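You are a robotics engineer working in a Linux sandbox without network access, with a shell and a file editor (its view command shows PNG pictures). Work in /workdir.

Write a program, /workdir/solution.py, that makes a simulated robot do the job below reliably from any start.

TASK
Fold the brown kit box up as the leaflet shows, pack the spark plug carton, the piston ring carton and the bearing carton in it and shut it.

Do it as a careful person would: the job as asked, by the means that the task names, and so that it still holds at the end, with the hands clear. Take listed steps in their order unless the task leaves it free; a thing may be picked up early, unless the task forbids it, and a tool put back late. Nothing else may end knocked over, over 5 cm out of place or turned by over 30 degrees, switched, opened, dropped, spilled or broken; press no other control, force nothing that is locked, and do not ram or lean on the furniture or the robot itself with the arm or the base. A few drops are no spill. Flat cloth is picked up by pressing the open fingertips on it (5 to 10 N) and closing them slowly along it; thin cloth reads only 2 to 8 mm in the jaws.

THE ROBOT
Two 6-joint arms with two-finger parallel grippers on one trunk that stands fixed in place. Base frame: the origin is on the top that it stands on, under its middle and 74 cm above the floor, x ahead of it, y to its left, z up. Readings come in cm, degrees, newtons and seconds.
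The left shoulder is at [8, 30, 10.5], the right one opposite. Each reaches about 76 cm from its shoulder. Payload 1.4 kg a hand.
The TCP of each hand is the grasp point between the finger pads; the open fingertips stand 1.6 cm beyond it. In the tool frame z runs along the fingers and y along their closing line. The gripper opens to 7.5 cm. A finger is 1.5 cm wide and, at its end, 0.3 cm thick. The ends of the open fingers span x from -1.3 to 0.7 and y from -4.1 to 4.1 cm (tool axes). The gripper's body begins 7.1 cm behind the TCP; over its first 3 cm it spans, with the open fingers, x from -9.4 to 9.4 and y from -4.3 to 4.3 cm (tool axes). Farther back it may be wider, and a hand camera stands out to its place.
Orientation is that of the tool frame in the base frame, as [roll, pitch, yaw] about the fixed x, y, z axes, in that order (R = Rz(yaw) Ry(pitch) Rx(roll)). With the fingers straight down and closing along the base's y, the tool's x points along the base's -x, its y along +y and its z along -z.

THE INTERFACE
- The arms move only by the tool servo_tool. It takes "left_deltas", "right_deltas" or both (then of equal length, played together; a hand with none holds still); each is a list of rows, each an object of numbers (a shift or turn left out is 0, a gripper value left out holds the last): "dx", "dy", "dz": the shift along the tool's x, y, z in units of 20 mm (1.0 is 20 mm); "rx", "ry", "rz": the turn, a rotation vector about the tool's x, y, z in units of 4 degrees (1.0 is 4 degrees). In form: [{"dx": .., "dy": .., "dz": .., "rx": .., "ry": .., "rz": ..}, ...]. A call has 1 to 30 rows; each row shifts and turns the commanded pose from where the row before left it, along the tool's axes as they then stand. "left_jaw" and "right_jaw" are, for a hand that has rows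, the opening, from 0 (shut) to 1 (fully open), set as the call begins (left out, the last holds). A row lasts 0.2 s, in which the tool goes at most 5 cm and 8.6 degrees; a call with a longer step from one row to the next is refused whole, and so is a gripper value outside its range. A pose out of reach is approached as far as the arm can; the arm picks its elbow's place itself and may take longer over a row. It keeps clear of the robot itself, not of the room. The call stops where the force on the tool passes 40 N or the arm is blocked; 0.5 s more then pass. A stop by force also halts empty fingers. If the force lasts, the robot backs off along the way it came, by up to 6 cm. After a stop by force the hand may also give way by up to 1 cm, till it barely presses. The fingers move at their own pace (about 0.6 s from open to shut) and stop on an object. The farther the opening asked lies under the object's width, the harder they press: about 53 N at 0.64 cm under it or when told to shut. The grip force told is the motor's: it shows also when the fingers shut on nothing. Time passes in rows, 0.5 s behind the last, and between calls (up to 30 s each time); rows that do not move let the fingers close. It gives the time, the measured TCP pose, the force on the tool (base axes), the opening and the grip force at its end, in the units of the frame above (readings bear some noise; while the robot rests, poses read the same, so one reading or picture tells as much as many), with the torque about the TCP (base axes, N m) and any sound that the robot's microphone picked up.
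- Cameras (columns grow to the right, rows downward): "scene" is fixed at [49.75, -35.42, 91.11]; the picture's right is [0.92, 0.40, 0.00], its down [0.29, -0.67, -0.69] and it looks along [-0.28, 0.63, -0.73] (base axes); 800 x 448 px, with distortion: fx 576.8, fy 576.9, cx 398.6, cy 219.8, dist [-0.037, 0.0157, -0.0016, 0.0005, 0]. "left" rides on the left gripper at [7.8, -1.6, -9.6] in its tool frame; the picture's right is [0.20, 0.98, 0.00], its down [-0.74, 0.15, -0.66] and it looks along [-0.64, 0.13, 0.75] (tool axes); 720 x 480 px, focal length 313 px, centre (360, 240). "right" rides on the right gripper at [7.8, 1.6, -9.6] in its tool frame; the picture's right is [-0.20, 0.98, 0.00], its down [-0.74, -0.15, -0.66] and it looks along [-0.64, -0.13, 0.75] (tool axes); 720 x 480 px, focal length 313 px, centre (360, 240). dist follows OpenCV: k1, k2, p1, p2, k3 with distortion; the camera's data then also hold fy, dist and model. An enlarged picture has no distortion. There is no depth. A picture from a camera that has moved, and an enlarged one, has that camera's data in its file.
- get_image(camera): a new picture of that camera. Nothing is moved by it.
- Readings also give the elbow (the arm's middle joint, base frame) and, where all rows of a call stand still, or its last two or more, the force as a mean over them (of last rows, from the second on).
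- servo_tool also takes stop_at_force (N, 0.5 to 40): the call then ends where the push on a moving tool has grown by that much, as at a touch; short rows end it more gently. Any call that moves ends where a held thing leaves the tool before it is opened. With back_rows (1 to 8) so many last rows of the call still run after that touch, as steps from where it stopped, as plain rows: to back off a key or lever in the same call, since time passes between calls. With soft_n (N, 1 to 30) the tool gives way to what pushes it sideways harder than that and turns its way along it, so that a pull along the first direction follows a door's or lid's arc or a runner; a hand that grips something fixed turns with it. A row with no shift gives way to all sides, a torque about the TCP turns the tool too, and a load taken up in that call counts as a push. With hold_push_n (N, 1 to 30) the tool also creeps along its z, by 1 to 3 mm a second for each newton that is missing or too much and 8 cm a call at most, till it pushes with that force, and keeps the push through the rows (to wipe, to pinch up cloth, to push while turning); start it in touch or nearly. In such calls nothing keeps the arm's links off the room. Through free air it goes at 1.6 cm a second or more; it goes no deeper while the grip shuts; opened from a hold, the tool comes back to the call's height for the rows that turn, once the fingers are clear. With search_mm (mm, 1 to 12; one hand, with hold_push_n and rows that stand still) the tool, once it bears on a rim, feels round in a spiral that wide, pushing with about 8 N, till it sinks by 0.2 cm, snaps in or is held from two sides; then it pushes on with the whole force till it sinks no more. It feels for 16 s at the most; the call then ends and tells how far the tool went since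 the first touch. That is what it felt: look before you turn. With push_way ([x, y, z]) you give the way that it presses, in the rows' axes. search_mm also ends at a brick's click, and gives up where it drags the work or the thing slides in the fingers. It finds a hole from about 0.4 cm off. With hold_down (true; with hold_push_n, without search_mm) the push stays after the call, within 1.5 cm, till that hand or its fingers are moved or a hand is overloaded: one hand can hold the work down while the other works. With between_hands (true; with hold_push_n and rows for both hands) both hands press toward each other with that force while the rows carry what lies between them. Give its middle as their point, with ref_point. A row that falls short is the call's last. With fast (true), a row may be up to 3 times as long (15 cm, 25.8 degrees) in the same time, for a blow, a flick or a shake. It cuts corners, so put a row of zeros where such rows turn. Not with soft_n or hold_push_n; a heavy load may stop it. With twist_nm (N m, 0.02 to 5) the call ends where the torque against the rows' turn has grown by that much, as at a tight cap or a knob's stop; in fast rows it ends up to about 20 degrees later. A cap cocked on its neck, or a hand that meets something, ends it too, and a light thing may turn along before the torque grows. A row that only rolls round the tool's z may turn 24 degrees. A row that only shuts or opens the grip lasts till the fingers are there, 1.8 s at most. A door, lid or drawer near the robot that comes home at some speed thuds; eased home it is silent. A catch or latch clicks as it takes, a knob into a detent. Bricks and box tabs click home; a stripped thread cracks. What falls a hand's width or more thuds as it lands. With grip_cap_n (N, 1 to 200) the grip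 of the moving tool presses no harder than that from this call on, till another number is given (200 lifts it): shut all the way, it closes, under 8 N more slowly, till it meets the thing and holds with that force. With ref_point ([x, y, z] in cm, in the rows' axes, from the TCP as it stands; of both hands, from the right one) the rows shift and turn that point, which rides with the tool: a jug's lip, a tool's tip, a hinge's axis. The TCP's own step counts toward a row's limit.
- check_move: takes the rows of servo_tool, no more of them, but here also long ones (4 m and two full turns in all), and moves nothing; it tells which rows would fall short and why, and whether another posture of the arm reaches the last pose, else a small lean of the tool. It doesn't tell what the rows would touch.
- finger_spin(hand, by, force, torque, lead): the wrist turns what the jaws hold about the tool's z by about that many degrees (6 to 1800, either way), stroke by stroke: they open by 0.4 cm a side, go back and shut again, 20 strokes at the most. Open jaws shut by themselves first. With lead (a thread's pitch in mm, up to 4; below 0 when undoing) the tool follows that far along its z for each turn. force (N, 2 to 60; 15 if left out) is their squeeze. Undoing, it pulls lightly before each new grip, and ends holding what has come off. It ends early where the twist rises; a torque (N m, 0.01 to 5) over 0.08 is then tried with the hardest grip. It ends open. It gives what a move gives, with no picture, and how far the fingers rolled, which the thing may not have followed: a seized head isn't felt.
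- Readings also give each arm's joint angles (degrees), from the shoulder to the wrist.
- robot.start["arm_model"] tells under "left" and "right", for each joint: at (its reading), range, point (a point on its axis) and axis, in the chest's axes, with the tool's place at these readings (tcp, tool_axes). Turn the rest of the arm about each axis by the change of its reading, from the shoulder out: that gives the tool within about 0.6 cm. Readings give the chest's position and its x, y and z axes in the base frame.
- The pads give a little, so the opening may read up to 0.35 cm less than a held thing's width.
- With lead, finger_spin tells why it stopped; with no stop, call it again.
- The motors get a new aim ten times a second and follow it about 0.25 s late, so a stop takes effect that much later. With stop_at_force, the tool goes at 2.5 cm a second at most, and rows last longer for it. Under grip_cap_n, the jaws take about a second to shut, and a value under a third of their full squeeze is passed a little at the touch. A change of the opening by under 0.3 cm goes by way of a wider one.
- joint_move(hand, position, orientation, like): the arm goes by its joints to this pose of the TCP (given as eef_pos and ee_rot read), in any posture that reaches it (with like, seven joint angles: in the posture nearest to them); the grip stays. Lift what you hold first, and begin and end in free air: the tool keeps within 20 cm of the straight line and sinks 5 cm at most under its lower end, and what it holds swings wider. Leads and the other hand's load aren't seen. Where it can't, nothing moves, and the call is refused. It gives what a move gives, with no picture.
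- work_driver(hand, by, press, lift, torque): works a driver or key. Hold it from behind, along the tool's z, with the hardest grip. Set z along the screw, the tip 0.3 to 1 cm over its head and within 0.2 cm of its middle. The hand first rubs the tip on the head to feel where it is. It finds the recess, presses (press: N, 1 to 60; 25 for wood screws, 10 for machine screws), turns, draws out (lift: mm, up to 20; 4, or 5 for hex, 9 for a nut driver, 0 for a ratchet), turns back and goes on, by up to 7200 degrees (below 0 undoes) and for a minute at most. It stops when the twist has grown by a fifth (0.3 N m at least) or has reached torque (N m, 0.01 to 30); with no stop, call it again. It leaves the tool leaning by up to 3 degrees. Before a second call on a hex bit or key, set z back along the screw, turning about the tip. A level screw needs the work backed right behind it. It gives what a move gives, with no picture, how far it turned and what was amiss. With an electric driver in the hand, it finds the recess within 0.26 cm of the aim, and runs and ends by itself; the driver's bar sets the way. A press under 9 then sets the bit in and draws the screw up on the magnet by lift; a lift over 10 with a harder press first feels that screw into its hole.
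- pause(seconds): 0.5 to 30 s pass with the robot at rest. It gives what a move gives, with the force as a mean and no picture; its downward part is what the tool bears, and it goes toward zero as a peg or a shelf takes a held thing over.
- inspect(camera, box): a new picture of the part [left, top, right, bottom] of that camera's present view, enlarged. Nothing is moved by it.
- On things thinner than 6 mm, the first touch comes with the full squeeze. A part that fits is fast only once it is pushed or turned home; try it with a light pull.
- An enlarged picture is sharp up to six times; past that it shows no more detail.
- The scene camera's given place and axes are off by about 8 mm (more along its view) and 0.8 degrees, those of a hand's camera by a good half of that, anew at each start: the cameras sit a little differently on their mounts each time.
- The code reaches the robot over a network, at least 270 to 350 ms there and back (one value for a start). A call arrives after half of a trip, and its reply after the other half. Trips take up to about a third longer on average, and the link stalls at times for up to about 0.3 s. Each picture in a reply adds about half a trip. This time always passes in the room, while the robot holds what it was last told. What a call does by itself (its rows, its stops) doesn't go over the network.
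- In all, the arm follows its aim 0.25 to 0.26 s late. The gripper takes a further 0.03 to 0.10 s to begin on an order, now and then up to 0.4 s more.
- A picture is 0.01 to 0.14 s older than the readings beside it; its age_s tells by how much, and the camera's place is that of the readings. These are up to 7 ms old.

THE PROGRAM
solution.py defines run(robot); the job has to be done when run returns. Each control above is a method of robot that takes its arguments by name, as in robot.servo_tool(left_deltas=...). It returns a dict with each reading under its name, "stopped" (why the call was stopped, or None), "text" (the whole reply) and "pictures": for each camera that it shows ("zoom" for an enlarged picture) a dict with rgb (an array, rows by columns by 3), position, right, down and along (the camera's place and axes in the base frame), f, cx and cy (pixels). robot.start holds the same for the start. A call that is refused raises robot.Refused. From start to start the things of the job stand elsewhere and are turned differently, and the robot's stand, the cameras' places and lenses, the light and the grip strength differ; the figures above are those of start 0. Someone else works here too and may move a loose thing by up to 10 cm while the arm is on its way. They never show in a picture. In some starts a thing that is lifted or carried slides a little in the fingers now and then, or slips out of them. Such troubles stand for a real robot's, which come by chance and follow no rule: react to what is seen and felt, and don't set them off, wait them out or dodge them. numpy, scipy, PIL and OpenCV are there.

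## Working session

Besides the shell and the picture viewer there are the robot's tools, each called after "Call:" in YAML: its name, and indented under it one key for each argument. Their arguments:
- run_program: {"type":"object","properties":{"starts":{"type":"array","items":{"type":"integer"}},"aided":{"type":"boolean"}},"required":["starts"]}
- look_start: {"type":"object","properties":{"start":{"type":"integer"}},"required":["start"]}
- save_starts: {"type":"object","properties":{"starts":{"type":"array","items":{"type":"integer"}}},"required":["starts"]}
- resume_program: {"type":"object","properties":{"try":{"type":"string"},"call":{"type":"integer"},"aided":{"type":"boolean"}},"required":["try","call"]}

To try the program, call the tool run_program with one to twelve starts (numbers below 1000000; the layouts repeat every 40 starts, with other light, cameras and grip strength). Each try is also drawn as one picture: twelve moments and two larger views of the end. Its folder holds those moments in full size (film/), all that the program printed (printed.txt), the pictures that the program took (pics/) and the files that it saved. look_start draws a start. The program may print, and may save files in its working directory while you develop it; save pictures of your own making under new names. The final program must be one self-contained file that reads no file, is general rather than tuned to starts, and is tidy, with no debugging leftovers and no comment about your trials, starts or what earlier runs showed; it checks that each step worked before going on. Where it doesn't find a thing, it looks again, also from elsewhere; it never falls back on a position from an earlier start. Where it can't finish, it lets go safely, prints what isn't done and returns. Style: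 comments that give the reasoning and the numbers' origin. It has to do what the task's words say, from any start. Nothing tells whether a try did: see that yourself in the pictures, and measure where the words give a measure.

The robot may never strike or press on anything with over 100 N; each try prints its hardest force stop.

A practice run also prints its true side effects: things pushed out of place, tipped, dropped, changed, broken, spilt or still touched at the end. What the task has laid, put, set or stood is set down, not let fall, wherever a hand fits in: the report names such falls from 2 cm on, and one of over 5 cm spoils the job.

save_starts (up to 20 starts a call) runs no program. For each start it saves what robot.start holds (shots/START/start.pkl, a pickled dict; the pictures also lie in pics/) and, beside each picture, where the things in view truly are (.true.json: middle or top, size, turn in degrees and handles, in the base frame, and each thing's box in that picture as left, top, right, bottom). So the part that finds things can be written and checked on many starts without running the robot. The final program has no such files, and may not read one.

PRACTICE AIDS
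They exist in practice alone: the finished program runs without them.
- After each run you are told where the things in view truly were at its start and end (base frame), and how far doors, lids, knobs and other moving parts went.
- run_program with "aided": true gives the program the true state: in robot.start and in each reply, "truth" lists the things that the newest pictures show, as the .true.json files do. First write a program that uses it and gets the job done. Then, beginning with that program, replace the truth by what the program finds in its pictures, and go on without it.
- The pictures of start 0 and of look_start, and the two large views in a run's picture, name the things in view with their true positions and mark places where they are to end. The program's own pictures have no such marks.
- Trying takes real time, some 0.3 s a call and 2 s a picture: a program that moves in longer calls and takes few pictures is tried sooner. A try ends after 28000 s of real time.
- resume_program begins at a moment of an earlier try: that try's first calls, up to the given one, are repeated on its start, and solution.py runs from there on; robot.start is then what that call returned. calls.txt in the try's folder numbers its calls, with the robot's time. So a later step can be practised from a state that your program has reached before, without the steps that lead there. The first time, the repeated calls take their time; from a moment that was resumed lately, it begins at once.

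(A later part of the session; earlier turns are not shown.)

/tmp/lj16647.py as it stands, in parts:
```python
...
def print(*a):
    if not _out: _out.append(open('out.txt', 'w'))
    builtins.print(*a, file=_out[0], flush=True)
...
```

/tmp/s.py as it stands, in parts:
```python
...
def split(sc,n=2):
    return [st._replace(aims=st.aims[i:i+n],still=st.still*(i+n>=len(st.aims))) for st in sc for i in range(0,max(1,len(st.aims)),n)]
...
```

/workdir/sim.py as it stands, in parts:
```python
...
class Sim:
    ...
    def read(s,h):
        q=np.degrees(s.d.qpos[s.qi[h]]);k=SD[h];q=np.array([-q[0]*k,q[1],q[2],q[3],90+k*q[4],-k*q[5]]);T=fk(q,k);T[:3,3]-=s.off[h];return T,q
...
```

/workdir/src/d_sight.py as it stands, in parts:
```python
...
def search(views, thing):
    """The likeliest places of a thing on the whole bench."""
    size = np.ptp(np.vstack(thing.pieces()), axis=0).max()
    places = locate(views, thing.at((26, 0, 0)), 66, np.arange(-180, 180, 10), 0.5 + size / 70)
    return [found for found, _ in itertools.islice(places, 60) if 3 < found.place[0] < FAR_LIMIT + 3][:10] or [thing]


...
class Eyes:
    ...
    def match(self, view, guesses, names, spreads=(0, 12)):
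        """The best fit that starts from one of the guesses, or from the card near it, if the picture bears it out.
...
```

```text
truly, at the start (base frame, cm): brown kit box middle [18.5, 10.1, 0.2], turned -77.0 degrees; spark plug carton middle [25.9, -36.0, 1.5], turned -171.0 degrees; brown kit box inside top [18.7, 10.1, 0.3], turned -77.0 degrees; piston ring carton middle [24.6, -28.3, 1.3], turned -171.0 degrees; bearing carton middle [23.2, -20.1, 1.4], turned -171.0 degrees; brown kit box left lid wing middle [34.6, 24.7, 0.2], turned to 0.0 degrees (shut 90.0, open 0.0); brown kit box lid flap middle [45.1, 16.1, 0.2], turned to 0.0 degrees (shut 90.0, open 0.0); brown kit box left back ear middle [25.2, 23.7, 0.2], turned to 0.0 degrees (shut 90.0, open 0.0); blue work shorts middle [56.6, -30.1, 3.4], its own corners (two of the hem, then the upper outer ends) [[61.2, -31.1, 0.1], [60.3, -18.2, 0.1], [49.9, -18.3, 0.5], [47.3, -33.1, 0.2]], the middle of its top edge [54.6, -22.5, 0.1], 18% lying open; brown kit box lid middle [36.7, 14.2, 0.2], turned to -0.0 degrees (shut 90.0, open 0.0); spares tray middle [24.5, -27.9, 0.5], turned -171.0 degrees; brown kit box back wall middle [27.9, 12.2, 0.2], turned to -0.0 degrees (shut 90.0, open 0.0); brown kit box left side middle [15.9, 21.6, 0.2], turned to -0.0 degrees (shut 90.0, open 0.0); red work t-shirt middle [56.8, 49.7, 4.4], its own corners (two of the hem, then the upper outer ends) [[66.2, 50.5, 0.4], [55.8, 47.8, 0.2], [64.9, 62.6, 1.2], [63.7, 43.8, 0.1]], the middle of its top edge [45.8, 52.9, 0.4], 12% lying open; box folding leaflet middle [59.7, 10.0, 13.3], turned -82.0 degrees; brown kit box right lid wing middle [39.4, 3.8, 0.2], turned to 0.0 degrees (shut 90.0, open 0.0)
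truly, at the end (base frame, cm): brown kit box inside top [29.2, 0.4, 0.3], turned -13.0 degrees; spares tray middle [24.1, -28.2, 0.5], turned -169.0 degrees; blue work shorts middle [56.6, -30.1, 3.4], its own corners (two of the hem, then the upper outer ends) [[61.2, -31.1, 0.1], [60.3, -18.2, 0.1], [49.9, -18.3, 0.5], [47.3, -33.1, 0.2]], the middle of its top edge [54.6, -22.5, 0.1], 18% lying open; red work t-shirt middle [56.8, 49.7, 4.4], its own corners (two of the hem, then the upper outer ends) [[66.2, 50.5, 0.4], [55.8, 47.8, 0.2], [64.9, 62.6, 1.2], [63.7, 43.8, 0.1]], the middle of its top edge [45.8, 52.9, 0.4], 12% lying open; brown kit box back wall middle [30.7, 7.1, 2.8], turned to 87.8 degrees (shut 90.0, open 0.0); brown kit box wall top middle [27.7, -6.2, 5.4], turned to 93.9 degrees (shut 90.0, open 0.0); brown kit box front wall middle [27.6, -6.5, 2.8], turned to 89.5 degrees (shut 90.0, open 0.0); brown kit box inner wall middle [27.8, -5.8, 2.8], turned to 85.4 degrees (shut 90.0, open 0.0); brown kit box lid flap middle [27.9, -5.4, 2.7], turned to 85.1 degrees (shut 90.0, open 0.0); brown kit box lid middle [29.3, 0.9, 5.2], turned to 94.6 degrees (shut 90.0, open 0.0); brown kit box right side middle [38.1, -1.8, 2.8], turned to 89.7 degrees (shut 90.0, open 0.0); brown kit box right lid wing middle [37.7, -1.2, 3.2], turned to 92.7 degrees (shut 90.0, open 0.0); brown kit box left lid wing middle [20.8, 2.6, 3.2], turned to 91.8 degrees (shut 90.0, open 0.0); box folding leaflet middle [59.7, 10.0, 13.3], turned -82.0 degrees; brown kit box left side middle [20.3, 2.3, 2.8], turned to 91.4 degrees (shut 90.0, open 0.0)
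truly, parts that move: brown kit box left lid wing turns from 90 (shut) to 0 (open) degrees: 0 at the start, 0 to 156.2 on the way, 91.8 at the end; brown kit box lid flap turns from 90 (shut) to 0 (open) degrees: 0 at the start, 0 to 119.7 on the way, 85.1 at the end; brown kit box left back ear turns from 90 (shut) to 0 (open) degrees: 0 at the start, -44.5 to 162.1 on the way, 89.8 at the end; brown kit box lid turns from 90 (shut) to 0 (open) degrees: -0 at the start, -0.9 to 94.7 on the way, 94.6 at the end; brown kit box back wall turns from 90 (shut) to 0 (open) degrees: -0 at the start, -1 to 90.6 on the way, 87.8 at the end; brown kit box left side turns from 90 (shut) to 0 (open) degrees: -0 at the start, -0 to 152.4 on the way, 91.4 at the end; brown kit box right lid wing turns from 90 (shut) to 0 (open) degrees: 0 at the start, 0 to 158.3 on the way, 92.7 at the end; brown kit box left front ear turns from 90 (shut) to 0 (open) degrees: -0 at the start, -44.1 to 157.2 on the way, 89.6 at the end

start 74: the program ran to its end; ended at 1883 s after 747 calls; force stops 1, the hardest at 40 N; side effects: none; picture: runs/060_start74/film.png
truly, at the start (base frame, cm): brown kit box middle [26.7, -27.2, 0.2], turned -156.0 degrees; spark plug carton middle [38.3, 22.3, 1.5], turned -91.0 degrees; brown kit box inside top [26.8, -27.4, 0.3], turned -156.0 degrees; piston ring carton middle [30.5, 22.5, 1.3], turned -91.0 degrees; bearing carton middle [22.1, 22.7, 1.4], turned -91.0 degrees; brown kit box left back ear middle [41.4, -31.1, 0.2], turned to 0.0 degrees (shut 90.0, open 0.0); brown kit box left side middle [37.5, -22.4, 0.2], turned to -0.0 degrees (shut 90.0, open 0.0); brown kit box back wall middle [30.6, -36.0, 0.2],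 turned to -0.0 degrees (shut 90.0, open 0.0); spares tray middle [30.1, 22.5, 0.5], turned -91.0 degrees; brown kit box left lid wing middle [44.2, -40.2, 0.2], turned to 0.0 degrees (shut 90.0, open 0.0); brown kit box lid middle [34.3, -44.2, 0.2], turned to 0.0 degrees (shut 90.0, open 0.0); brown kit box left front ear middle [33.6, -13.7, 0.2], turned to -0.0 degrees (shut 90.0, open 0.0); brown kit box front wall middle [22.8, -18.5, 0.2], turned to -0.0 degrees (shut 90.0, open 0.0); brown kit box lid flap middle [37.8, -52.1, 0.2], turned to 0.0 degrees (shut 90.0, open 0.0); brown kit box wall top middle [21.6, -15.7, 0.2], turned to -0.0 degrees (shut 90.0, open 0.0); brown kit box right back ear middle [19.8, -40.7, 0.2], turned to 0.0 degrees (shut 90.0, open 0.0)
truly, at the end (base frame, cm): brown kit box middle [29.6, 0.9, 0.2], turned -166.0 degrees; spares tray middle [30.0, 22.6, 0.5], turned -93.0 degrees; brown kit box wall top middle [28.0, 7.3, 5.5], turned to 90.8 degrees (shut 90.0, open 0.0); brown kit box front wall middle [27.9, 7.6, 2.8], turned to 89.5 degrees (shut 90.0, open 0.0); brown kit box back wall middle [31.3, -5.9, 2.8], turned to 87.9 degrees (shut 90.0, open 0.0); brown kit box left side middle [38.4, 3.1, 2.8], turned to 91.4 degrees (shut 90.0, open 0.0); brown kit box lid middle [29.8, 0.2, 5.1], turned to 94.9 degrees (shut 90.0, open 0.0); brown kit box right side middle [20.8, -1.3, 2.8], turned to 91.3 degrees (shut 90.0, open 0.0)
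truly, parts that move: brown kit box left back ear turns from 90 (shut) to 0 (open) degrees: 0 at the start, -47.5 to 165.6 on the way, 91.5 at the end; brown kit box left side turns from 90 (shut) to 0 (open) degrees: -0 at the start, -0 to 153.3 on the way, 91.4 at the end; brown kit box back wall turns from 90 (shut) to 0 (open) degrees: -0 at the start, -0.9 to 90.6 on the way, 87.9 at the end; brown kit box left lid wing turns from 90 (shut) to 0 (open) degrees: 0 at the start, 0 to 158.6 on the way, 93.1 at the end; brown kit box lid turns from 90 (shut) to 0 (open) degrees: 0 at the start, -1.4 to 94.9 on the way, 94.9 at the end; brown kit box left front ear turns from 90 (shut) to 0 (open) degrees: -0 at the start, -47.2 to 160.1 on the way, 89.6 at the end; brown kit box front wall turns from 90 (shut) to 0 (open) degrees: -0 at the start, -1 to 90.5 on the way, 89.5 at the end; brown kit box lid flap turns from 90 (shut) to 0 (open) degrees: 0 at the start, 0 to 114.3 on the way, 84.9 at the end

start 76: the program ran to its end; ended at 2004 s after 763 calls; force stops 1, the hardest at 40 N; side effects: none; picture: runs/060_start76/film.png
truly, at the start (base frame, cm): brown kit box middle [22.0, -19.8, 0.2], turned 95.0 degrees; brown kit box inside top [21.8, -19.9, 0.3], turned 95.0 degrees; piston ring carton middle [26.9, 9.2, 1.3], turned 6.0 degrees; bearing carton middle [27.8, 0.9, 1.4], turned 6.0 degrees; brown kit box left front ear middle [32.5, -30.8, 0.2], turned to -0.0 degrees (shut 90.0, open 0.0); brown kit box inner wall middle [37.5, -18.5, 0.2], turned to -0.0 degrees (shut 90.0, open 0.0); brown kit box wall top middle [34.5, -18.8, 0.2], turned to -0.0 degrees (shut 90.0, open 0.0); brown kit box front wall middle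 [31.6, -19.0, 0.2], turned to -0.0 degrees (shut 90.0, open 0.0); brown kit box left side middle [23.0, -31.6, 0.2], turned to -0.0 degrees (shut 90.0, open 0.0); spares tray middle [26.9, 8.8, 0.5], turned 6.0 degrees; brown kit box right front ear middle [30.5, -7.3, 0.2], turned to -0.0 degrees (shut 90.0, open 0.0); brown kit box left back ear middle [13.6, -32.4, 0.2], turned to 0.0 degrees (shut 90.0, open 0.0); brown kit box right side middle [21.0, -8.1, 0.2], turned to -0.0 degrees (shut 90.0, open 0.0); brown kit box back wall middle [12.5, -20.7, 0.2], turned to -0.0 degrees (shut 90.0, open 0.0); brown kit box right back ear middle [11.5, -8.9, 0.2], turned to 0.0 degrees (shut 90.0, open 0.0); brown kit box left lid wing middle [4.1, -32.1, 0.2], turned to 0.0 degrees (shut 90.0, open 0.0)
truly, at the end (base frame, cm): brown kit box middle [33.2, -15.9, 0.2], turned -162.0 degrees; brown kit box back wall middle [35.3, -22.6, 2.8], turned to 87.8 degrees (shut 90.0, open 0.0); brown kit box lid middle [33.4, -16.6, 5.3], turned to 94.0 degrees (shut 90.0, open 0.0); brown kit box right side middle [24.6, -18.7, 2.8], turned to 91.3 degrees (shut 90.0, open 0.0); brown kit box left lid wing middle [41.6, -13.8, 3.3], turned to 92.2 degrees (shut 90.0, open 0.0); brown kit box left side middle [42.0, -13.2, 2.8], turned to 89.7 degrees (shut 90.0, open 0.0); brown kit box wall top middle [31.2, -9.6, 5.4], turned to 91.7 degrees (shut 90.0, open 0.0); brown kit box lid flap middle [31.5, -10.4, 2.8], turned to 85.8 degrees (shut 90.0, open 0.0); brown kit box front wall middle [31.1, -9.3, 2.8], turned to 89.5 degrees (shut 90.0, open 0.0); spares tray middle [27.0, 8.8, 0.5], turned 8.0 degrees
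truly, parts that move: brown kit box left front ear turns from 90 (shut) to 0 (open) degrees: -0 at the start, -43.2 to 162.8 on the way, 89.6 at the end; brown kit box inner wall turns from 90 (shut) to 0 (open) degrees: -0 at the start, -0.4 to 110.1 on the way, 87.6 at the end; brown kit box wall top turns from 90 (shut) to 0 (open) degrees: -0 at the start, -0.2 to 106 on the way, 91.7 at the end; brown kit box front wall turns from 90 (shut) to 0 (open) degrees: -0 at the start, -0.3 to 90.6 on the way, 89.5 at the end; brown kit box left side turns from 90 (shut) to 0 (open) degrees: -0 at the start, -0 to 152.2 on the way, 89.7 at the end; brown kit box right front ear turns from 90 (shut) to 0 (open) degrees: -0 at the start, -49.8 to 157.2 on the way, 89.6 at the end; brown kit box left back ear turns from 90 (shut) to 0 (open) degrees: 0 at the start, -43.6 to 168.2 on the way, 90.1 at the end; brown kit box right side turns from 90 (shut) to 0 (open) degrees: -0 at the start, -0 to 153.9 on the way, 91.3 at the end

start 77: the program ran to its end; ended at 1797 s after 708 calls; force stops 1, the hardest at 40 N; side effects: none; picture: runs/060_start77/film.png
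truly, at the start (base frame, cm): brown kit box middle [25.2, -26.0, 0.2], turned 163.0 degrees; spark plug carton middle [32.5, 16.4, 1.5], turned -78.0 degrees; brown kit box inside top [25.2, -26.2, 0.3], turned 163.0 degrees; piston ring carton middle [24.8, 14.8, 1.3], turned -78.0 degrees; bearing carton middle [16.6, 13.0, 1.4], turned -78.0 degrees; brown kit box left side middle [36.5, -29.4, 0.2], turned to -0.0 degrees (shut 90.0, open 0.0); brown kit box left front ear middle [39.3, -20.3, 0.2], turned to -0.0 degrees (shut 90.0, open 0.0); brown kit box left back ear middle [33.7, -38.5, 0.2], turned to 0.0 degrees (shut 90.0, open 0.0); brown kit box front wall middle [28.0, -16.8, 0.2], turned to -0.0 degrees (shut 90.0, open 0.0); brown kit box back wall middle [22.4, -35.2, 0.2], turned to -0.0 degrees (shut 90.0, open 0.0); brown kit box wall top middle [28.9, -14.0, 0.2], turned to -0.0 degrees (shut 90.0, open 0.0); brown kit box left lid wing middle [29.9, -47.2, 0.2], turned to 0.0 degrees (shut 90.0, open 0.0); brown kit box inner wall middle [29.7, -11.2, 0.2], turned to 0.0 degrees (shut 90.0, open 0.0); spares tray middle [24.4, 14.7, 0.5], turned -78.0 degrees; brown kit box lid middle [19.8, -43.8, 0.2], turned to 0.0 degrees (shut 90.0, open 0.0); brown kit box right side middle [13.9, -22.6, 0.2], turned to -0.0 degrees (shut 90.0, open 0.0)
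truly, at the end (base frame, cm): spares tray middle [24.8, 13.9, 0.5], turned -76.0 degrees; brown kit box lid middle [29.5, -5.7, 5.2], turned to 94.8 degrees (shut 90.0, open 0.0); brown kit box wall top middle [27.5, 1.4, 5.5], turned to 89.1 degrees (shut 90.0, open 0.0); brown kit box front wall middle [27.4, 1.7, 2.8], turned to 89.5 degrees (shut 90.0, open 0.0); brown kit box left side middle [38.1, -2.6, 2.8], turned to 90.0 degrees (shut 90.0, open 0.0); brown kit box inner wall middle [27.6, 1.0, 2.9], turned to 90.1 degrees (shut 90.0, open 0.0)
truly, parts that move: brown kit box left side turns from 90 (shut) to 0 (open) degrees: -0 at the start, -0 to 152.9 on the way, 90 at the end; brown kit box left front ear turns from 90 (shut) to 0 (open) degrees: -0 at the start, -46 to 165.1 on the way, 89.6 at the end; brown kit box left back ear turns from 90 (shut) to 0 (open) degrees: 0 at the start, -46.3 to 164.7 on the way, 89.5 at the end; brown kit box front wall turns from 90 (shut) to 0 (open) degrees: -0 at the start, -0.3 to 90.7 on the way, 89.5 at the end; brown kit box back wall turns from 90 (shut) to 0 (open) degrees: -0 at the start, -1 to 90.5 on the way, 87.8 at the end; brown kit box wall top turns from 90 (shut) to 0 (open) degrees: -0 at the start, -0 to 100.1 on the way, 89.1 at the end; brown kit box left lid wing turns from 90 (shut) to 0 (open) degrees: 0 at the start, 0 to 158 on the way, 92.5 at the end; brown kit box inner wall turns from 90 (shut) to 0 (open) degrees: 0 at the start, -0.1 to 110.7 on the way, 90.1 at the end

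start 79: the program ran to its end; ended at 1983 s after 753 calls; force stops 1, the hardest at 40 N; side effects: none; picture: runs/060_start79/film.png
truly, at the start (base frame, cm): brown kit box middle [20.8, -5.2, 0.2], turned 125.0 degrees; spark plug carton middle [31.8, 21.1, 1.5], turned -165.0 degrees; brown kit box inside top [20.6, -5.3, 0.3], turned 125.0 degrees; piston ring carton middle [29.8, 28.6, 1.3], turned -165.0 degrees; bearing carton middle [27.7, 36.7, 1.4], turned -165.0 degrees; spares tray middle [29.7, 29.0, 0.5], turned -165.0 degrees; brown kit box left side middle [27.6, -14.9, 0.2], turned to -0.0 degrees (shut 90.0, open 0.0); brown kit box left front ear middle [35.3, -9.4, 0.2], turned to -0.0 degrees (shut 90.0, open 0.0); brown kit box left back ear middle [19.8, -20.3, 0.2], turned to 0.0 degrees (shut 90.0, open 0.0); brown kit box inner wall middle [33.5, 3.7, 0.2], turned to 0.0 degrees (shut 90.0, open 0.0); brown kit box left lid wing middle [11.4, -24.8, 0.2], turned to 0.0 degrees (shut 90.0, open 0.0); brown kit box wall top middle [31.1, 2.0, 0.2], turned to -0.0 degrees (shut 90.0, open 0.0); brown kit box front wall middle [28.6, 0.3, 0.2], turned to -0.0 degrees (shut 90.0, open 0.0); brown kit box back wall middle [12.9, -10.7, 0.2], turned to -0.0 degrees (shut 90.0, open 0.0); brown kit box lid middle [5.5, -15.9, 0.2], turned to 0.0 degrees (shut 90.0, open 0.0); brown kit box lid flap middle [-1.5, -20.8, 0.2], turned to 0.0 degrees (shut 90.0, open 0.0)
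truly, at the end (base frame, cm): spares tray middle [29.4, 29.0, 0.5], turned -163.0 degrees; brown kit box wall top middle [26.4, 6.9, 5.5], turned to 90.3 degrees (shut 90.0, open 0.0); brown kit box front wall middle [26.3, 7.2, 2.8], turned to 89.5 degrees (shut 90.0, open 0.0); brown kit box lid flap middle [26.7, 6.1, 2.7], turned to 85.3 degrees (shut 90.0, open 0.0); brown kit box back wall middle [30.2, -6.2, 2.8], turned to 87.8 degrees (shut 90.0, open 0.0); brown kit box left side middle [37.1, 3.1, 2.8], turned to 89.7 degrees (shut 90.0, open 0.0); brown kit box left lid wing middle [36.7, 2.5, 3.2], turned to 92.4 degrees (shut 90.0, open 0.0); brown kit box lid middle [28.5, -0.1, 5.2], turned to 94.4 degrees (shut 90.0, open 0.0); brown kit box right side middle [19.5, -1.9, 2.8], turned to 91.3 degrees (shut 90.0, open 0.0)
truly, parts that move: brown kit box left side turns from 90 (shut) to 0 (open) degrees: -0 at the start, -0 to 152.2 on the way, 89.7 at the end; brown kit box left front ear turns from 90 (shut) to 0 (open) degrees: -0 at the start, -42.5 to 162.3 on the way, 89.6 at the end; brown kit box left back ear turns from 90 (shut) to 0 (open) degrees: 0 at the start, -42.9 to 160.1 on the way, 89.8 at the end; brown kit box inner wall turns from 90 (shut) to 0 (open) degrees: 0 at the start, 0 to 110.1 on the way, 89 at the end; brown kit box left lid wing turns from 90 (shut) to 0 (open) degrees: 0 at the start, 0 to 158 on the way, 92.4 at the end; brown kit box wall top turns from 90 (shut) to 0 (open) degrees: -0 at the start, -1.8 to 104.3 on the way, 90.3 at the end; brown kit box front wall turns from 90 (shut) to 0 (open) degrees: -0 at the start, -0.2 to 90.6 on the way, 89.5 at the end; brown kit box back wall turns from 90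 (shut) to 0 (open) degrees: -0 at the start, -0.9 to 90.5 on the way, 87.8 at the end

start 96: the program ran to its end; ended at 1868 s after 717 calls; force stops 1, the hardest at 40 N; side effects: none; picture: runs/060_start96/film.png
truly, at the start (base frame, cm): brown kit box middle [21.6, -19.7, 0.2], turned 95.0 degrees; spark plug carton middle [9.4, 12.7, 1.5], turned 96.0 degrees; brown kit box inside top [21.4, -19.7, 0.3], turned 95.0 degrees; piston ring carton middle [17.2, 13.5, 1.3], turned 96.0 degrees; bearing carton middle [25.5, 14.5, 1.4], turned 96.0 degrees; brown kit box left front ear middle [32.1, -30.6, 0.2], turned to -0.0 degrees (shut 90.0, open 0.0); brown kit box inner wall middle [37.0, -18.3, 0.2], turned to -0.0 degrees (shut 90.0, open 0.0); brown kit box wall top middle [34.1, -18.6, 0.2], turned to -0.0 degrees (shut 90.0, open 0.0); brown kit box front wall middle [31.1, -18.8, 0.2], turned to -0.0 degrees (shut 90.0, open 0.0); brown kit box left side middle [22.7, -31.5, 0.2], turned to -0.0 degrees (shut 90.0, open 0.0); brown kit box right front ear middle [30.0, -7.1, 0.2], turned to -0.0 degrees (shut 90.0, open 0.0); brown kit box left back ear middle [13.2, -32.3, 0.2], turned to 0.0 degrees (shut 90.0, open 0.0); spares tray middle [17.6, 13.6, 0.5], turned 96.0 degrees; brown kit box right side middle [20.5, -7.9, 0.2], turned to -0.0 degrees (shut 90.0, open 0.0); brown kit box back wall middle [12.0, -20.6, 0.2], turned to -0.0 degrees (shut 90.0, open 0.0); brown kit box right back ear middle [11.0, -8.8, 0.2], turned to 0.0 degrees (shut 90.0, open 0.0)
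truly, at the end (base frame, cm): brown kit box back wall middle [32.9, -12.0, 2.8], turned to 87.8 degrees (shut 90.0, open 0.0); spares tray middle [18.0, 13.7, 0.5], turned 97.0 degrees; brown kit box lid middle [31.3, -6.0, 5.1], turned to 94.9 degrees (shut 90.0, open 0.0); brown kit box right lid wing middle [22.9, -8.0, 3.2], turned to 91.7 degrees (shut 90.0, open 0.0); brown kit box right side middle [22.3, -7.6, 2.8], turned to 91.3 degrees (shut 90.0, open 0.0); brown kit box left side middle [39.9, -2.9, 2.8], turned to 91.4 degrees (shut 90.0, open 0.0); brown kit box wall top middle [29.4, 1.1, 5.5], turned to 90.4 degrees (shut 90.0, open 0.0); brown kit box front wall middle [29.3, 1.4, 2.8], turned to 89.5 degrees (shut 90.0, open 0.0); brown kit box lid flap middle [29.6, 0.3, 2.6], turned to 84.8 degrees (shut 90.0, open 0.0)
truly, parts that move: brown kit box left front ear turns from 90 (shut) to 0 (open) degrees: -0 at the start, -46.5 to 160.6 on the way, 89.6 at the end; brown kit box inner wall turns from 90 (shut) to 0 (open) degrees: -0 at the start, -0.3 to 110 on the way, 88.8 at the end; brown kit box wall top turns from 90 (shut) to 0 (open) degrees: -0 at the start, -0.7 to 104.7 on the way, 90.4 at the end; brown kit box front wall turns from 90 (shut) to 0 (open) degrees: -0 at the start, -0.5 to 90.6 on the way, 89.5 at the end; brown kit box left side turns from 90 (shut) to 0 (open) degrees: -0 at the start, -0 to 153.1 on the way, 91.4 at the end; brown kit box right front ear turns from 90 (shut) to 0 (open) degrees: -0 at the start, -48.9 to 159.8 on the way, 89.6 at the end; brown kit box left back ear turns from 90 (shut) to 0 (open) degrees: 0 at the start, -46.9 to 164.4 on the way, 90.1 at the end; brown kit box right side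 turns from 90 (shut) to 0 (open) degrees: -0 at the start, -0 to 153.7 on the way, 91.3 at the end
```

```bash
cd /workdir; cat > sm.py <<'E'
import sys,glob,re,collections
for f in sorted(glob.glob(f'/workdir/runs/{int(sys.argv[1]):03d}_*/out.txt')):
    t=open(f).read();c=collections.Counter(' '.join(m) for m in re.findall(r'\d+ > (\w+) (\w*)',t))
    ex={k.replace('crease_over','co').replace('pinch_up','pu'):v for k,v in c.items() if v>(2 if re.match('crease_over (.s|.lw)|set_wall .s',k) else 1)}
    print(re.findall(r'\d+',f)[-1],'DONE' in t,str(ex).replace("'",''),[re.sub(r' +',' ',l.replace("['stopped in ",'').replace('the force on the tool passed its limit at',''))[:52] for l in t.split('\n') if re.search('stopped in|GLANCE|NONE|LOST|TROUBLE|thud|reach',l) and 'Backing' not in l and 'left the tool' not in l],'WRONG',t.count('WRONG'))
E
python3 sm.py 60; python3 ms.py 60 66 62 | cut -c1-900
```

```text
62 True {pu iw: 3, roll_front : 2} [' ! 173 row 13 (left hand): 40 N (the readings are fr', '697 spot yellow NONE z 1.4 0'] WRONG 3
63 True {pu iw: 2, pu rs: 2, set_wall rs: 3, pu llw: 2} [] WRONG 1
65 True {pu iw: 3, roll_front : 3, pu llw: 2, co llw: 4} [] WRONG 2
66 True {pu ls: 2, pu iw: 2, pu rs: 2, co rs: 3, pu llw: 2} ['49 spot black NONE z 0.5 0', ' ! 94 row 11 (right hand): 40 N (the readings are fr', ' ! 207 row 4 (left hand): 40 N (the readings are fro'] WRONG 1
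67 True {pu rs: 2, pu iw: 2, roll_front : 2} [] WRONG 1
70 True {pu iw: 2} ['35 spot black NONE z 0.5 0'] WRONG 3
73 True {pu iw: 2, pu lf: 2} ['627 spot yellow NONE z 1.5 0', '650 spot yellow NONE z 1.4 0'] WRONG 1
74 True {pu ls: 2, pu iw: 3} [' ! 87 row 1 (left hand): 40 N (the readings are from'] WRONG 1
76 True {pu ls: 2, pu iw: 2, pu rs: 2, pu llw: 2} ['50 spot black NONE z 0.5 0', ' ! 197 row 11 (right hand): 40 N (the readings are f'] WRONG 2
77 True {pu iw: 2, co rs: 3} [' ! 168 row 5 (left hand): 40 N (the readings are fro'] WRONG 1
79 True {pu ls: 2, pu iw: 3, pu rs: 2, pu lf: 2, pu llw: 2} [' ! 135 row 11 (left hand): 40 N (the readings are fr'] WRONG 1
96 True {pu iw: 3} [" ! 401 ['heard: click, click', 'stopped in row 13 (l"] WRONG 2
66 left STOP94rf 142[-0.1,-0.1,-0.2][0,-0,0] 155[0,-0,-0.2][0,0,0] 200[-0,0.1,-0.1][0,0,-0] STOP207lf 235[-0,-0.3,0.2][-0,0,0] 460[-0.1,-0.2,0.3][-0,-0,-0] 628[-0.1,-0.3,0.3][-0,-0,-0]
66 right STOP94rf 98[0,0.2,0.1][0,-0,-0] 112[0.1,0.1,0][0,-0,-0] 129[-0,0,0.1][-0,0,0] 177[-0,0.1,-0.1][0,-0,-0] STOP207lf 211[-0.1,0,-0.2][-0,-0,-0] 271[0.1,0.2,-0.1][0,-0,-0] 285[0.1,-0.2,0.1][-0,-0,0] 322[0.2,0.1,-0.3][-0,0,-0] 450[0.2,-0.1,-0.4][-0,0,-0] 495[0.3,-0.1,-0.3][0,0,0] 507[0.1,0.1,-0.2][0,-0,0] 519[0.1,-0.2,-0.2][0,-0,-0] 541[0.1,-0.1,-0.2][0,-0,-0] 567[0,-0.1,-0.3][-0,-0,0] 579[0.1,-0,-0.1][0,0,-0] 602[0,-0.2,-0.2][-0,-0,-0] 640[0.2,-0.2,-0.4][-0,-0,-0]
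62 left 151[0,-0.1,0.1][0,-0,0] 165[0.1,-0.1,0.1][0,-1,-0] STOP173lf 177[0,0.1,0.1][-0,-0,-0] 265[-0.1,-0.1,0.1][-0,0,-0] 418[0,-0.1,-0.2][-0,0,-0] 428[-0,-0.1,0.1][-1,0,-0] 483[0.1,-0.2,-0.1][-0,0,-0] 495[0.1,-0.2,-0][-0,0,-0] 517[0.1,-0.1,-0.1][-0,0,-0] 532[0.1,-0.1,0][-0,-0,-0] 555[0.1,0.1,0.1][-0,-0,-0] 579[0.1,0,0][0,-0,-0] 616[0.2,-0.2,0][-0,-0,-0]
62 right 106[0,-0.1,-0.1][0,-0,-0] 129[0.1,-0.1,0.2][-0,-0,0] STOP173lf 217[-0,0.1,0][0,-0,0] 241[-0.1,0.1,0.1][-0,-0,0] 278[-0.1,-0.1,-0.1][-1,-0,0] 604[-0,0,0.1][-0,-0,0] 633[-0.1,0.2,0.4][-0,0,1]
```

View /workdir/runs/060_start65/film.png

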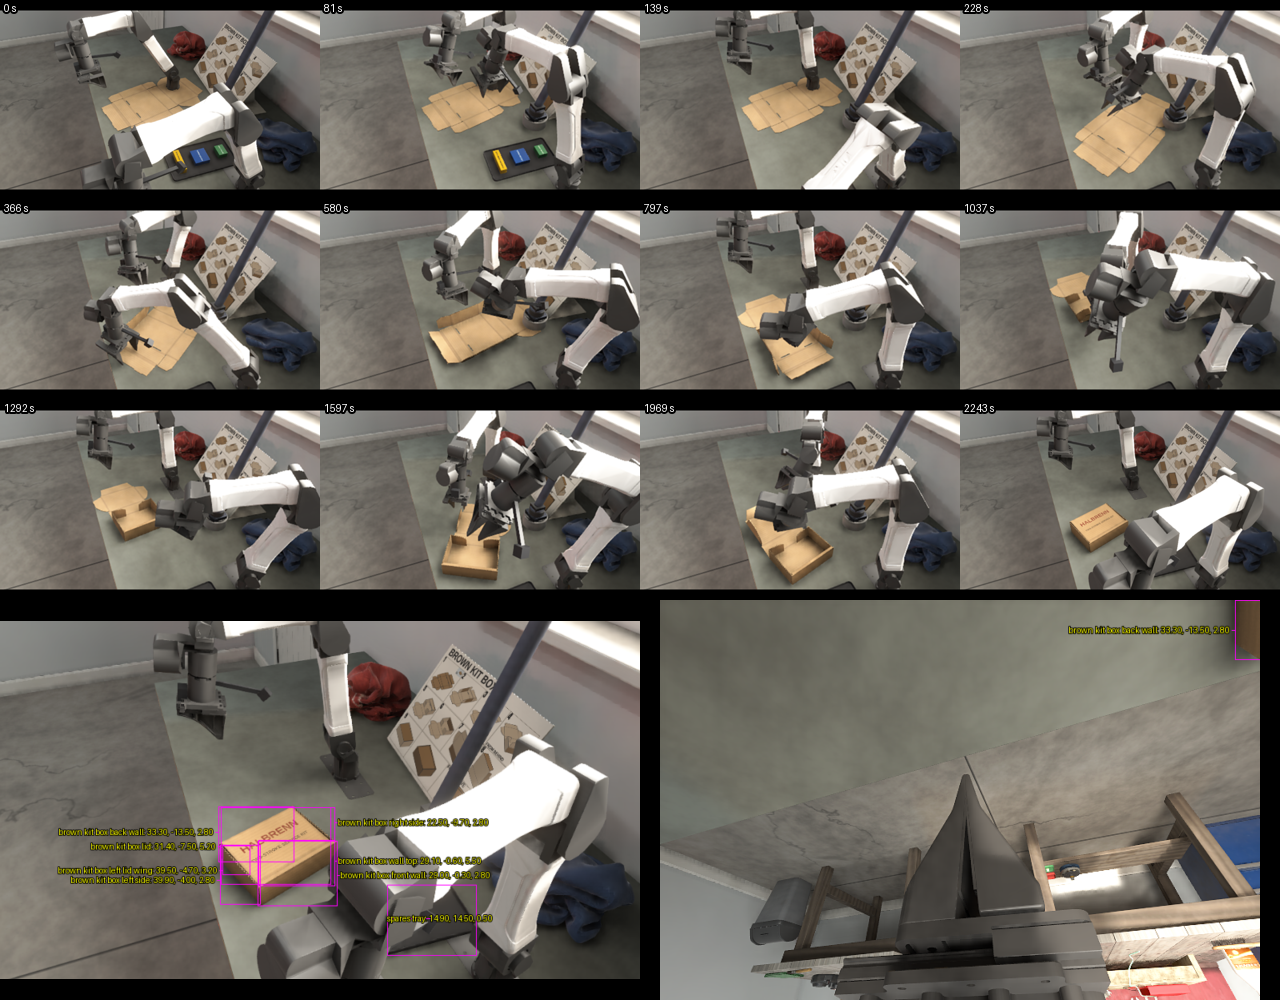

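```bash
cd /workdir; for s in 62 65 67 96; do echo "-- $s"; sed -n '/> crease_top/,/== 4/p' runs/060_start$s/out.txt | cut -c1-200 | grep -v "^==\| to \["; done; echo; grep WRONG runs/060*/out.txt | sed -E 's/runs.060_start//; s/.out.txt//' | cut -c1-190
```

```text
-- 62
401 > crease_top  right -1 20 -2 room 3.0
418 look r94/372?? r94/301?? r98/412?? [27.7,1.6,11.3] d[0.1,0.1,0.6] fw=36(35) wt=58(55) iw=11(16)
418 > set_wall rs left 1 -35 0 room 7.2
428 look l87/326 [27.5,1.2,11.2] d[0.1,-0.3,-0.5] rs=88(90)
428 > set_wall ls left -1 0 0 room 3.3
439 look l88/376 [27.8,1.4,11.2] d[0.2,0.1,0.6] ls=87(90)
439 > roll_front  right -1 10 room 3.7
463 look r93/488?? r84/431?? r89/382?? [27.8,1.7,11.5] d[0.2,0.2,-0.1] fw=88(90) wt=84(70) iw=98(109) rfe=95(90)
463 > roll_front  right -1 10 room 4.2
  ! 472 ['heard: click, click']
483 look r90/353?? r82/346?? r77/281?? [27.6,1.7,11.4] d[-0,0,-0.2] fw=99(90) wt=47(82) iw=30(97) rfe=99(90) WRONG
-- 65
372 > crease_top  right 1 -20 -2 room 2.2
389 look r95/345??? r90/404?? r86/382?? [28.4,-22.6,187.1] d[-0.1,-0,-0.3] fw=37(35) wt=58(51) iw=8(20)
389 > set_wall ls right 1 20 0 room 1.9
399 look r84/314 [28,-22.7,186.4] d[-0.2,-0.2,-0] wt=58(51) iw=8(20) ls=82(90)
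399 > set_wall rs right 1 0 0 room 1.9
410 look r79/342 [28.2,-22,185.6] d[-0.4,0.5,-0.9] wt=60(51) iw=8(20) rs=92(91)
421 look r95/419 [28.3,-11.7,188.5] d[0.2,-0,0.1] wt=63(51) iw=9(20)
421 > roll_front  left 1 -10 room 2.8
445 look l96/316?? l89/291?? l90/263?? [28.3,-11.8,187.3] d[-0.1,0.2,-0.2] fw=52(52) wt=64(51) iw=36(49) lfe=98(89)
445 > roll_front  left 1 -20 room 3.6
469 look l94/376?? l91/468?? l87/488?? [28.5,-12.1,185.9] d[-0,0.1,-0.5] fw=90(90) wt=62(79) iw=94(100) rbe=88(93)
480 look r78/325 [27.2,-3.7,186.4] d[-0,0.1,-1.1] wt=67(79)
480 > roll_front  left 1 0 room 3.5
  ! 489 ['heard: click, click']
500 look l86/454?? l86/353?? l84/418?? [27.2,-3.8,186.8] d[-0,-0,-0.6] fw=90(90) wt=54(81) iw=93(98)
-- 67
380 > crease_top  left 1 -20 2 room 2.7
397 look l80/316??? l91/298??? l86/255??? [29.6,1,172.4] d[-0.1,0.1,-0.2] fw=24(23) wt=66(60) iw=13(21)
397 > set_wall ls right -1 35 0 room 5.2
407 look r91/275 [29.2,1.1,171.9] d[-0.2,0.2,0.3] wt=67(60) iw=13(21)
407 > set_wall rs left -1 0 0 room 3.4
418 look l91/397 [29.7,0.8,172.3] d[0.1,0.1,0.7] wt=69(60) iw=14(21) rs=89(89)
418 > roll_front  left 1 -10 room 3.7
442 look l88/438?? l78/316?? l82/327?? [29.6,0.6,171.9] d[0,0.1,0.3] fw=90(90) wt=58(70) iw=99(109) lfe=95(90)
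442 > roll_front  left 1 0 room 3.3
  ! 452 ['heard: click, click']
463 look l83/431?? l88/362?? l77/431?? [29.5,0.4,171.9] d[-0.1,0.1,0.3] fw=89(90) wt=45(84) iw=85(95) lfe=96(90)
-- 96
351 > crease_top  left 1 -20 2 room 3.1
367 look l93/320??? l93/440?? l93/426?? [30,0.6,172.8] d[0,0.2,0.1] fw=24(23) wt=68(60) iw=13(22)
367 > set_wall ls right -1 35 0 room 4.5
377 look r92/292 [29.8,0.5,172.4] d[0.1,0.2,-0.3] iw=13(22) ls=89(90)
377 > set_wall rs left -1 0 0 room 3.2
388 look l93/378 [30.2,0.4,172.7] d[0.2,0.2,0.1] wt=70(60) iw=13(22) rs=91(90)
388 > roll_front  left 1 -10 room 3.7
  ! 401 ['heard: click, click', 'stopped in row 13 (left hand): the force on the tool passed its limit at 40 N (the readings are from after the stop); the commanded pose is now the measured one']
Backing off: stopped in row 13 (left hand): the force on the tool passed its limit at 40 N (the readings are from after the stop); the commanded pose is now the measured one
415 look l94/376?? l81/306?? l78/338?? [29.8,-0.2,172.5] d[-0.1,-0,-0.2] fw=89(90) wt=81(82) iw=97(97) lfe=96(90)

62:483 look r90/353?? r82/346?? r77/281?? [27.6,1.7,11.4] d[-0,0,-0.2] fw=99(90) wt=47(82) iw=30(97) rfe=99(90) WRONG
62:759 look r78/494 [29.5,-7.8,-11.7] d[0.9,0.9,0.7] WRONG
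62:781 look l81/510 [28.7,-9.7,-13.3] d[0.4,0.1,0] bw=88(88) lid=92(94) lf=45(86) rbe=101(93) WRONG
63:101 look r75/228 [21.5,-0.4,113.5] d[0.5,-1.2,-0.4] ls=72(60) WRONG
65:201 look l89/224 [23.2,-2.5,99.8] d[-0.5,1.1,0.4] rs=67(61) WRONG
65:815 look r93/416 [27,7.4,196.4] d[0.4,0.1,-0] bw=87(88) lid=95(95) lf=48(85) WRONG
66:789 look r91/414? r81/438 [28.1,6.6,195.7] d[0.1,-0.1,0.2] bw=94(88) lid=91(95) lf=49(85) lbe=99(93) WRONG
67:744 look r91/415 [28.1,7,194.8] d[0.2,-0.1,0.2] wt=84(90) iw=95(89) bw=87(88) lid=95(95) lf=48(85) WRONG
70:378 look r79/304 [29.2,-22.5,170.3] d[0.3,0.2,0.6] fw=32(14) wt=65(55) iw=10(24) rs=77(89) WRONG
70:388 look r63/269 [28.9,-23,169.3] d[0.1,-0.3,-0.4] fw=32(14) wt=65(55) iw=10(24) ls=84(90) WRONG
70:706 look r92/418 [27.4,8.1,195.6] d[0.2,-0,0.9] bw=87(88) lid=95(95) lf=47(85) WRONG
73:737 look l88/358? l89/315 [28.6,-7.4,-13.2] d[0.2,0.4,0.5] wt=84(94) iw=95(85) bw=88(88) lid=95(95) lf=46(85) rlw=87(93) rbe=97(90) WRONG
74:726 look r93/416 [28.5,6.7,-164.9] d[0.3,-0.1,0.3] wt=84(91) iw=95(88) bw=87(88) lid=95(95) lf=48(85) WRONG
76:228 look l86/215 [23.4,-0.2,100] d[-0.6,1.5,1] rs=73(64) WRONG
76:742 look r90/420 [28.1,8.5,195.1] d[0,-0.2,0.2] wt=84(92) bw=88(88) lid=94(94) lf=47(86) lbe=97(91) WRONG
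77:688 look r91/400 [27.1,8.6,196.4] d[0.2,-0,0.2] wt=84(89) bw=87(88) lid=95(95) lf=46(85) lbe=95(90) WRONG
79:732 look r88/418 [27.4,8.1,196.4] d[-0.1,-0.2,0] wt=84(90) iw=95(89) bw=88(88) lid=95(94) lf=47(85) WRONG
96:197 look l87/213 [25.9,-2.4,100.4] d[-0.6,1.1,0.7] rs=67(61) WRONG
96:697 look r94/416 [28.8,8.2,195.4] d[0.5,-0.3,-0.3] wt=84(90) iw=95(89) bw=87(88) lid=94(95) lf=47(85) WRONG
```

```bash
cd /workdir; python3 pu.py 60 | cut -c1-170 | grep -v -- '->[23][0-9]$\|->1[2-9]$'; python3 pu.py 60 | wc -l; ./olq 60:65:490:700
```

```text
65 127 iw left 1 0 0  | -1.5 0.8 dz-0.28 g0 a-0 | -1.3 -0.2 dz-0.26 g11 a-0 | -1.3 -0.2 dz-0.25 g15 a-0 | -0.5 -1.8 dz2.88 g8 a30 ->9
74 137 iw right 1 10 0  | -1.2 1.2 dz-0.31 g0 a0 | -1.2 -0.0 dz-0.22 g8 a0 | -1.1 -0.0 dz-0.22 g13 a0 | -1.4 -3.0 dz2.69 g0 a8 ->8
96 122 iw left 1 0 0  | -1.3 1.1 dz-0.26 g0 a0 | -1.3 -0.2 dz-0.25 g11 a-0 | -1.3 -0.2 dz-0.24 g15 a-0 | -0.5 -1.7 dz2.95 g6 a31 ->10
105
[60:65:490:700] 500 [27.2,-3.8,186.8] fw=90(90) wt=54(81) iw=93(98); == 4 fold the lid's wings and flap call 500 clock 1389; 500 > pu lf R -1 0 0 6.5; 512 [27.1,-3.4,186.3] lf=21(22); 512 > pu llw R -1 -10 0.5 1.9; 528 [26.2,-3.4,187.3] llw=17(17); 528 > pu llw R -1 -10 0 1.7; 540 [25.2,-3.5,185.4] llw=27(28); 540 MB [30,8,148]; 550 [30.8,7.8,148.1]; 550 > co llw R -1 20 0 4.2; 563 [30.7,8.1,148.7] llw=64(65); 563 > co llw R -1 12 0 1.7; 575 [30.4,8.3,149.3] llw=86(93); 575 > co llw R -1 0 0.5 2.4; !581 ['the R forearm leant on something, up to 15 N']; !582 ['the R forearm leant on something, up to 12 N']; !583 ['the R forearm leant on something, up to 12 N']; 587 [30.3,8.7,149.5] llw=85(93); 587 > co llw R -1 0 0.5 2.5; !593 ['the R forearm leant on something, up to 17 N']; !594 ['the R forearm leant on something, up to 15 N']; !595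 ['the R forearm leant on something, up to 15 N']; 599 [30.1,8.9,149.6] llw=85(93); 599 MB [32,8,156]; 610 [32.9,7.3,156.3] llw=88(93); 610 > pu rlw R 1 0 0 4.5; 623 [33.4,7.4,157.4] rlw=21(23); 623 MB [34,10,-180]; 634 [34.6,8.8,179]; 634 > co rlw R 1 0 0 3.2; 650 [35.7,8.6,178.2] rlw=62(63); 650 MB [26,8,-164]; 661 [26.7,8.1,195.7]; 661 > co rlw L -1 27 -0.5 2.4; 673 [27.2,8,195.4]; 673 > co lf R -1 0 0 4.3; 688 [27,8.2,195.6] lf=63(64); 690 [27.2,8.3,195.7] llw=91(93); 692 [27.1,8.3,195.4] rlw=96(92); 692 > crease_back  R -1 35 1 25 3.4
```

```bash
cd /workdir; ls; wc -l src/*.py; cat mk; grep -h leant runs/060*/out.txt runs/058*/out.txt | head -20; ls runs | tail -14
```

```text
__pycache__
balls.npy
cal1.py
cal2.py
cl.py
dry.py
e1.py
e2.py
e3.py
ed.py
fl
fl2
fr1.py
gf.py
gl.py
kfit.py
kin.py
lay.py
lb.py
lg.py
lib0.py
lj.py
ls.py
mem.py
mk
mont.py
ms.py
ol
old
olq
pb.py
pf.py
pf2.py
pg.py
pics
plan.py
pnp.py
pr
pu.py
rect0.py
rp.py
rs.py
runs
selfc.py
selffit.py
shots
sim.py
sm.py
solution.py
sp.py
spheres.npy
src
st.py
start0
sw.sh
t1.py
t2.py
t3.py
tb.py
top.py
tr.py
v
vt.py
vt1.py
vt2.py
vt3.py
vt4.py
vt5.py
x
   258 src/a_arm.py
   143 src/b_box.py
   192 src/c_rig.py
   476 src/d_sight.py
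   129 src/dev.py
   407 src/e_fold.py
   495 src/f_job.py
    16 src/g_run.py
  2116 total
#!/bin/bash
# mk 'P dict' [exp.py] [out]: development build;  mk final
cd /workdir
if [ "$1" = final ]; then cat src/[a-g]_*.py > solution.py; else (cat src/[a-g]_*.py; echo "P = {**globals().get('P', {}), **dict($1)}"; cat src/dev.py ${2:-/dev/null}) > ${3:-solution.py}; fi
  ! 581 ['the right forearm leant on something, up to 15 N']
  ! 582 ['the right forearm leant on something, up to 12 N']
  ! 583 ['the right forearm leant on something, up to 12 N']
  ! 593 ['the right forearm leant on something, up to 17 N']
  ! 594 ['the right forearm leant on something, up to 15 N']
  ! 595 ['the right forearm leant on something, up to 15 N']
058_start61
059_start0
060_start62
060_start63
060_start65
060_start66
060_start67
060_start70
060_start73
060_start74
060_start76
060_start77
060_start79
060_start96
```

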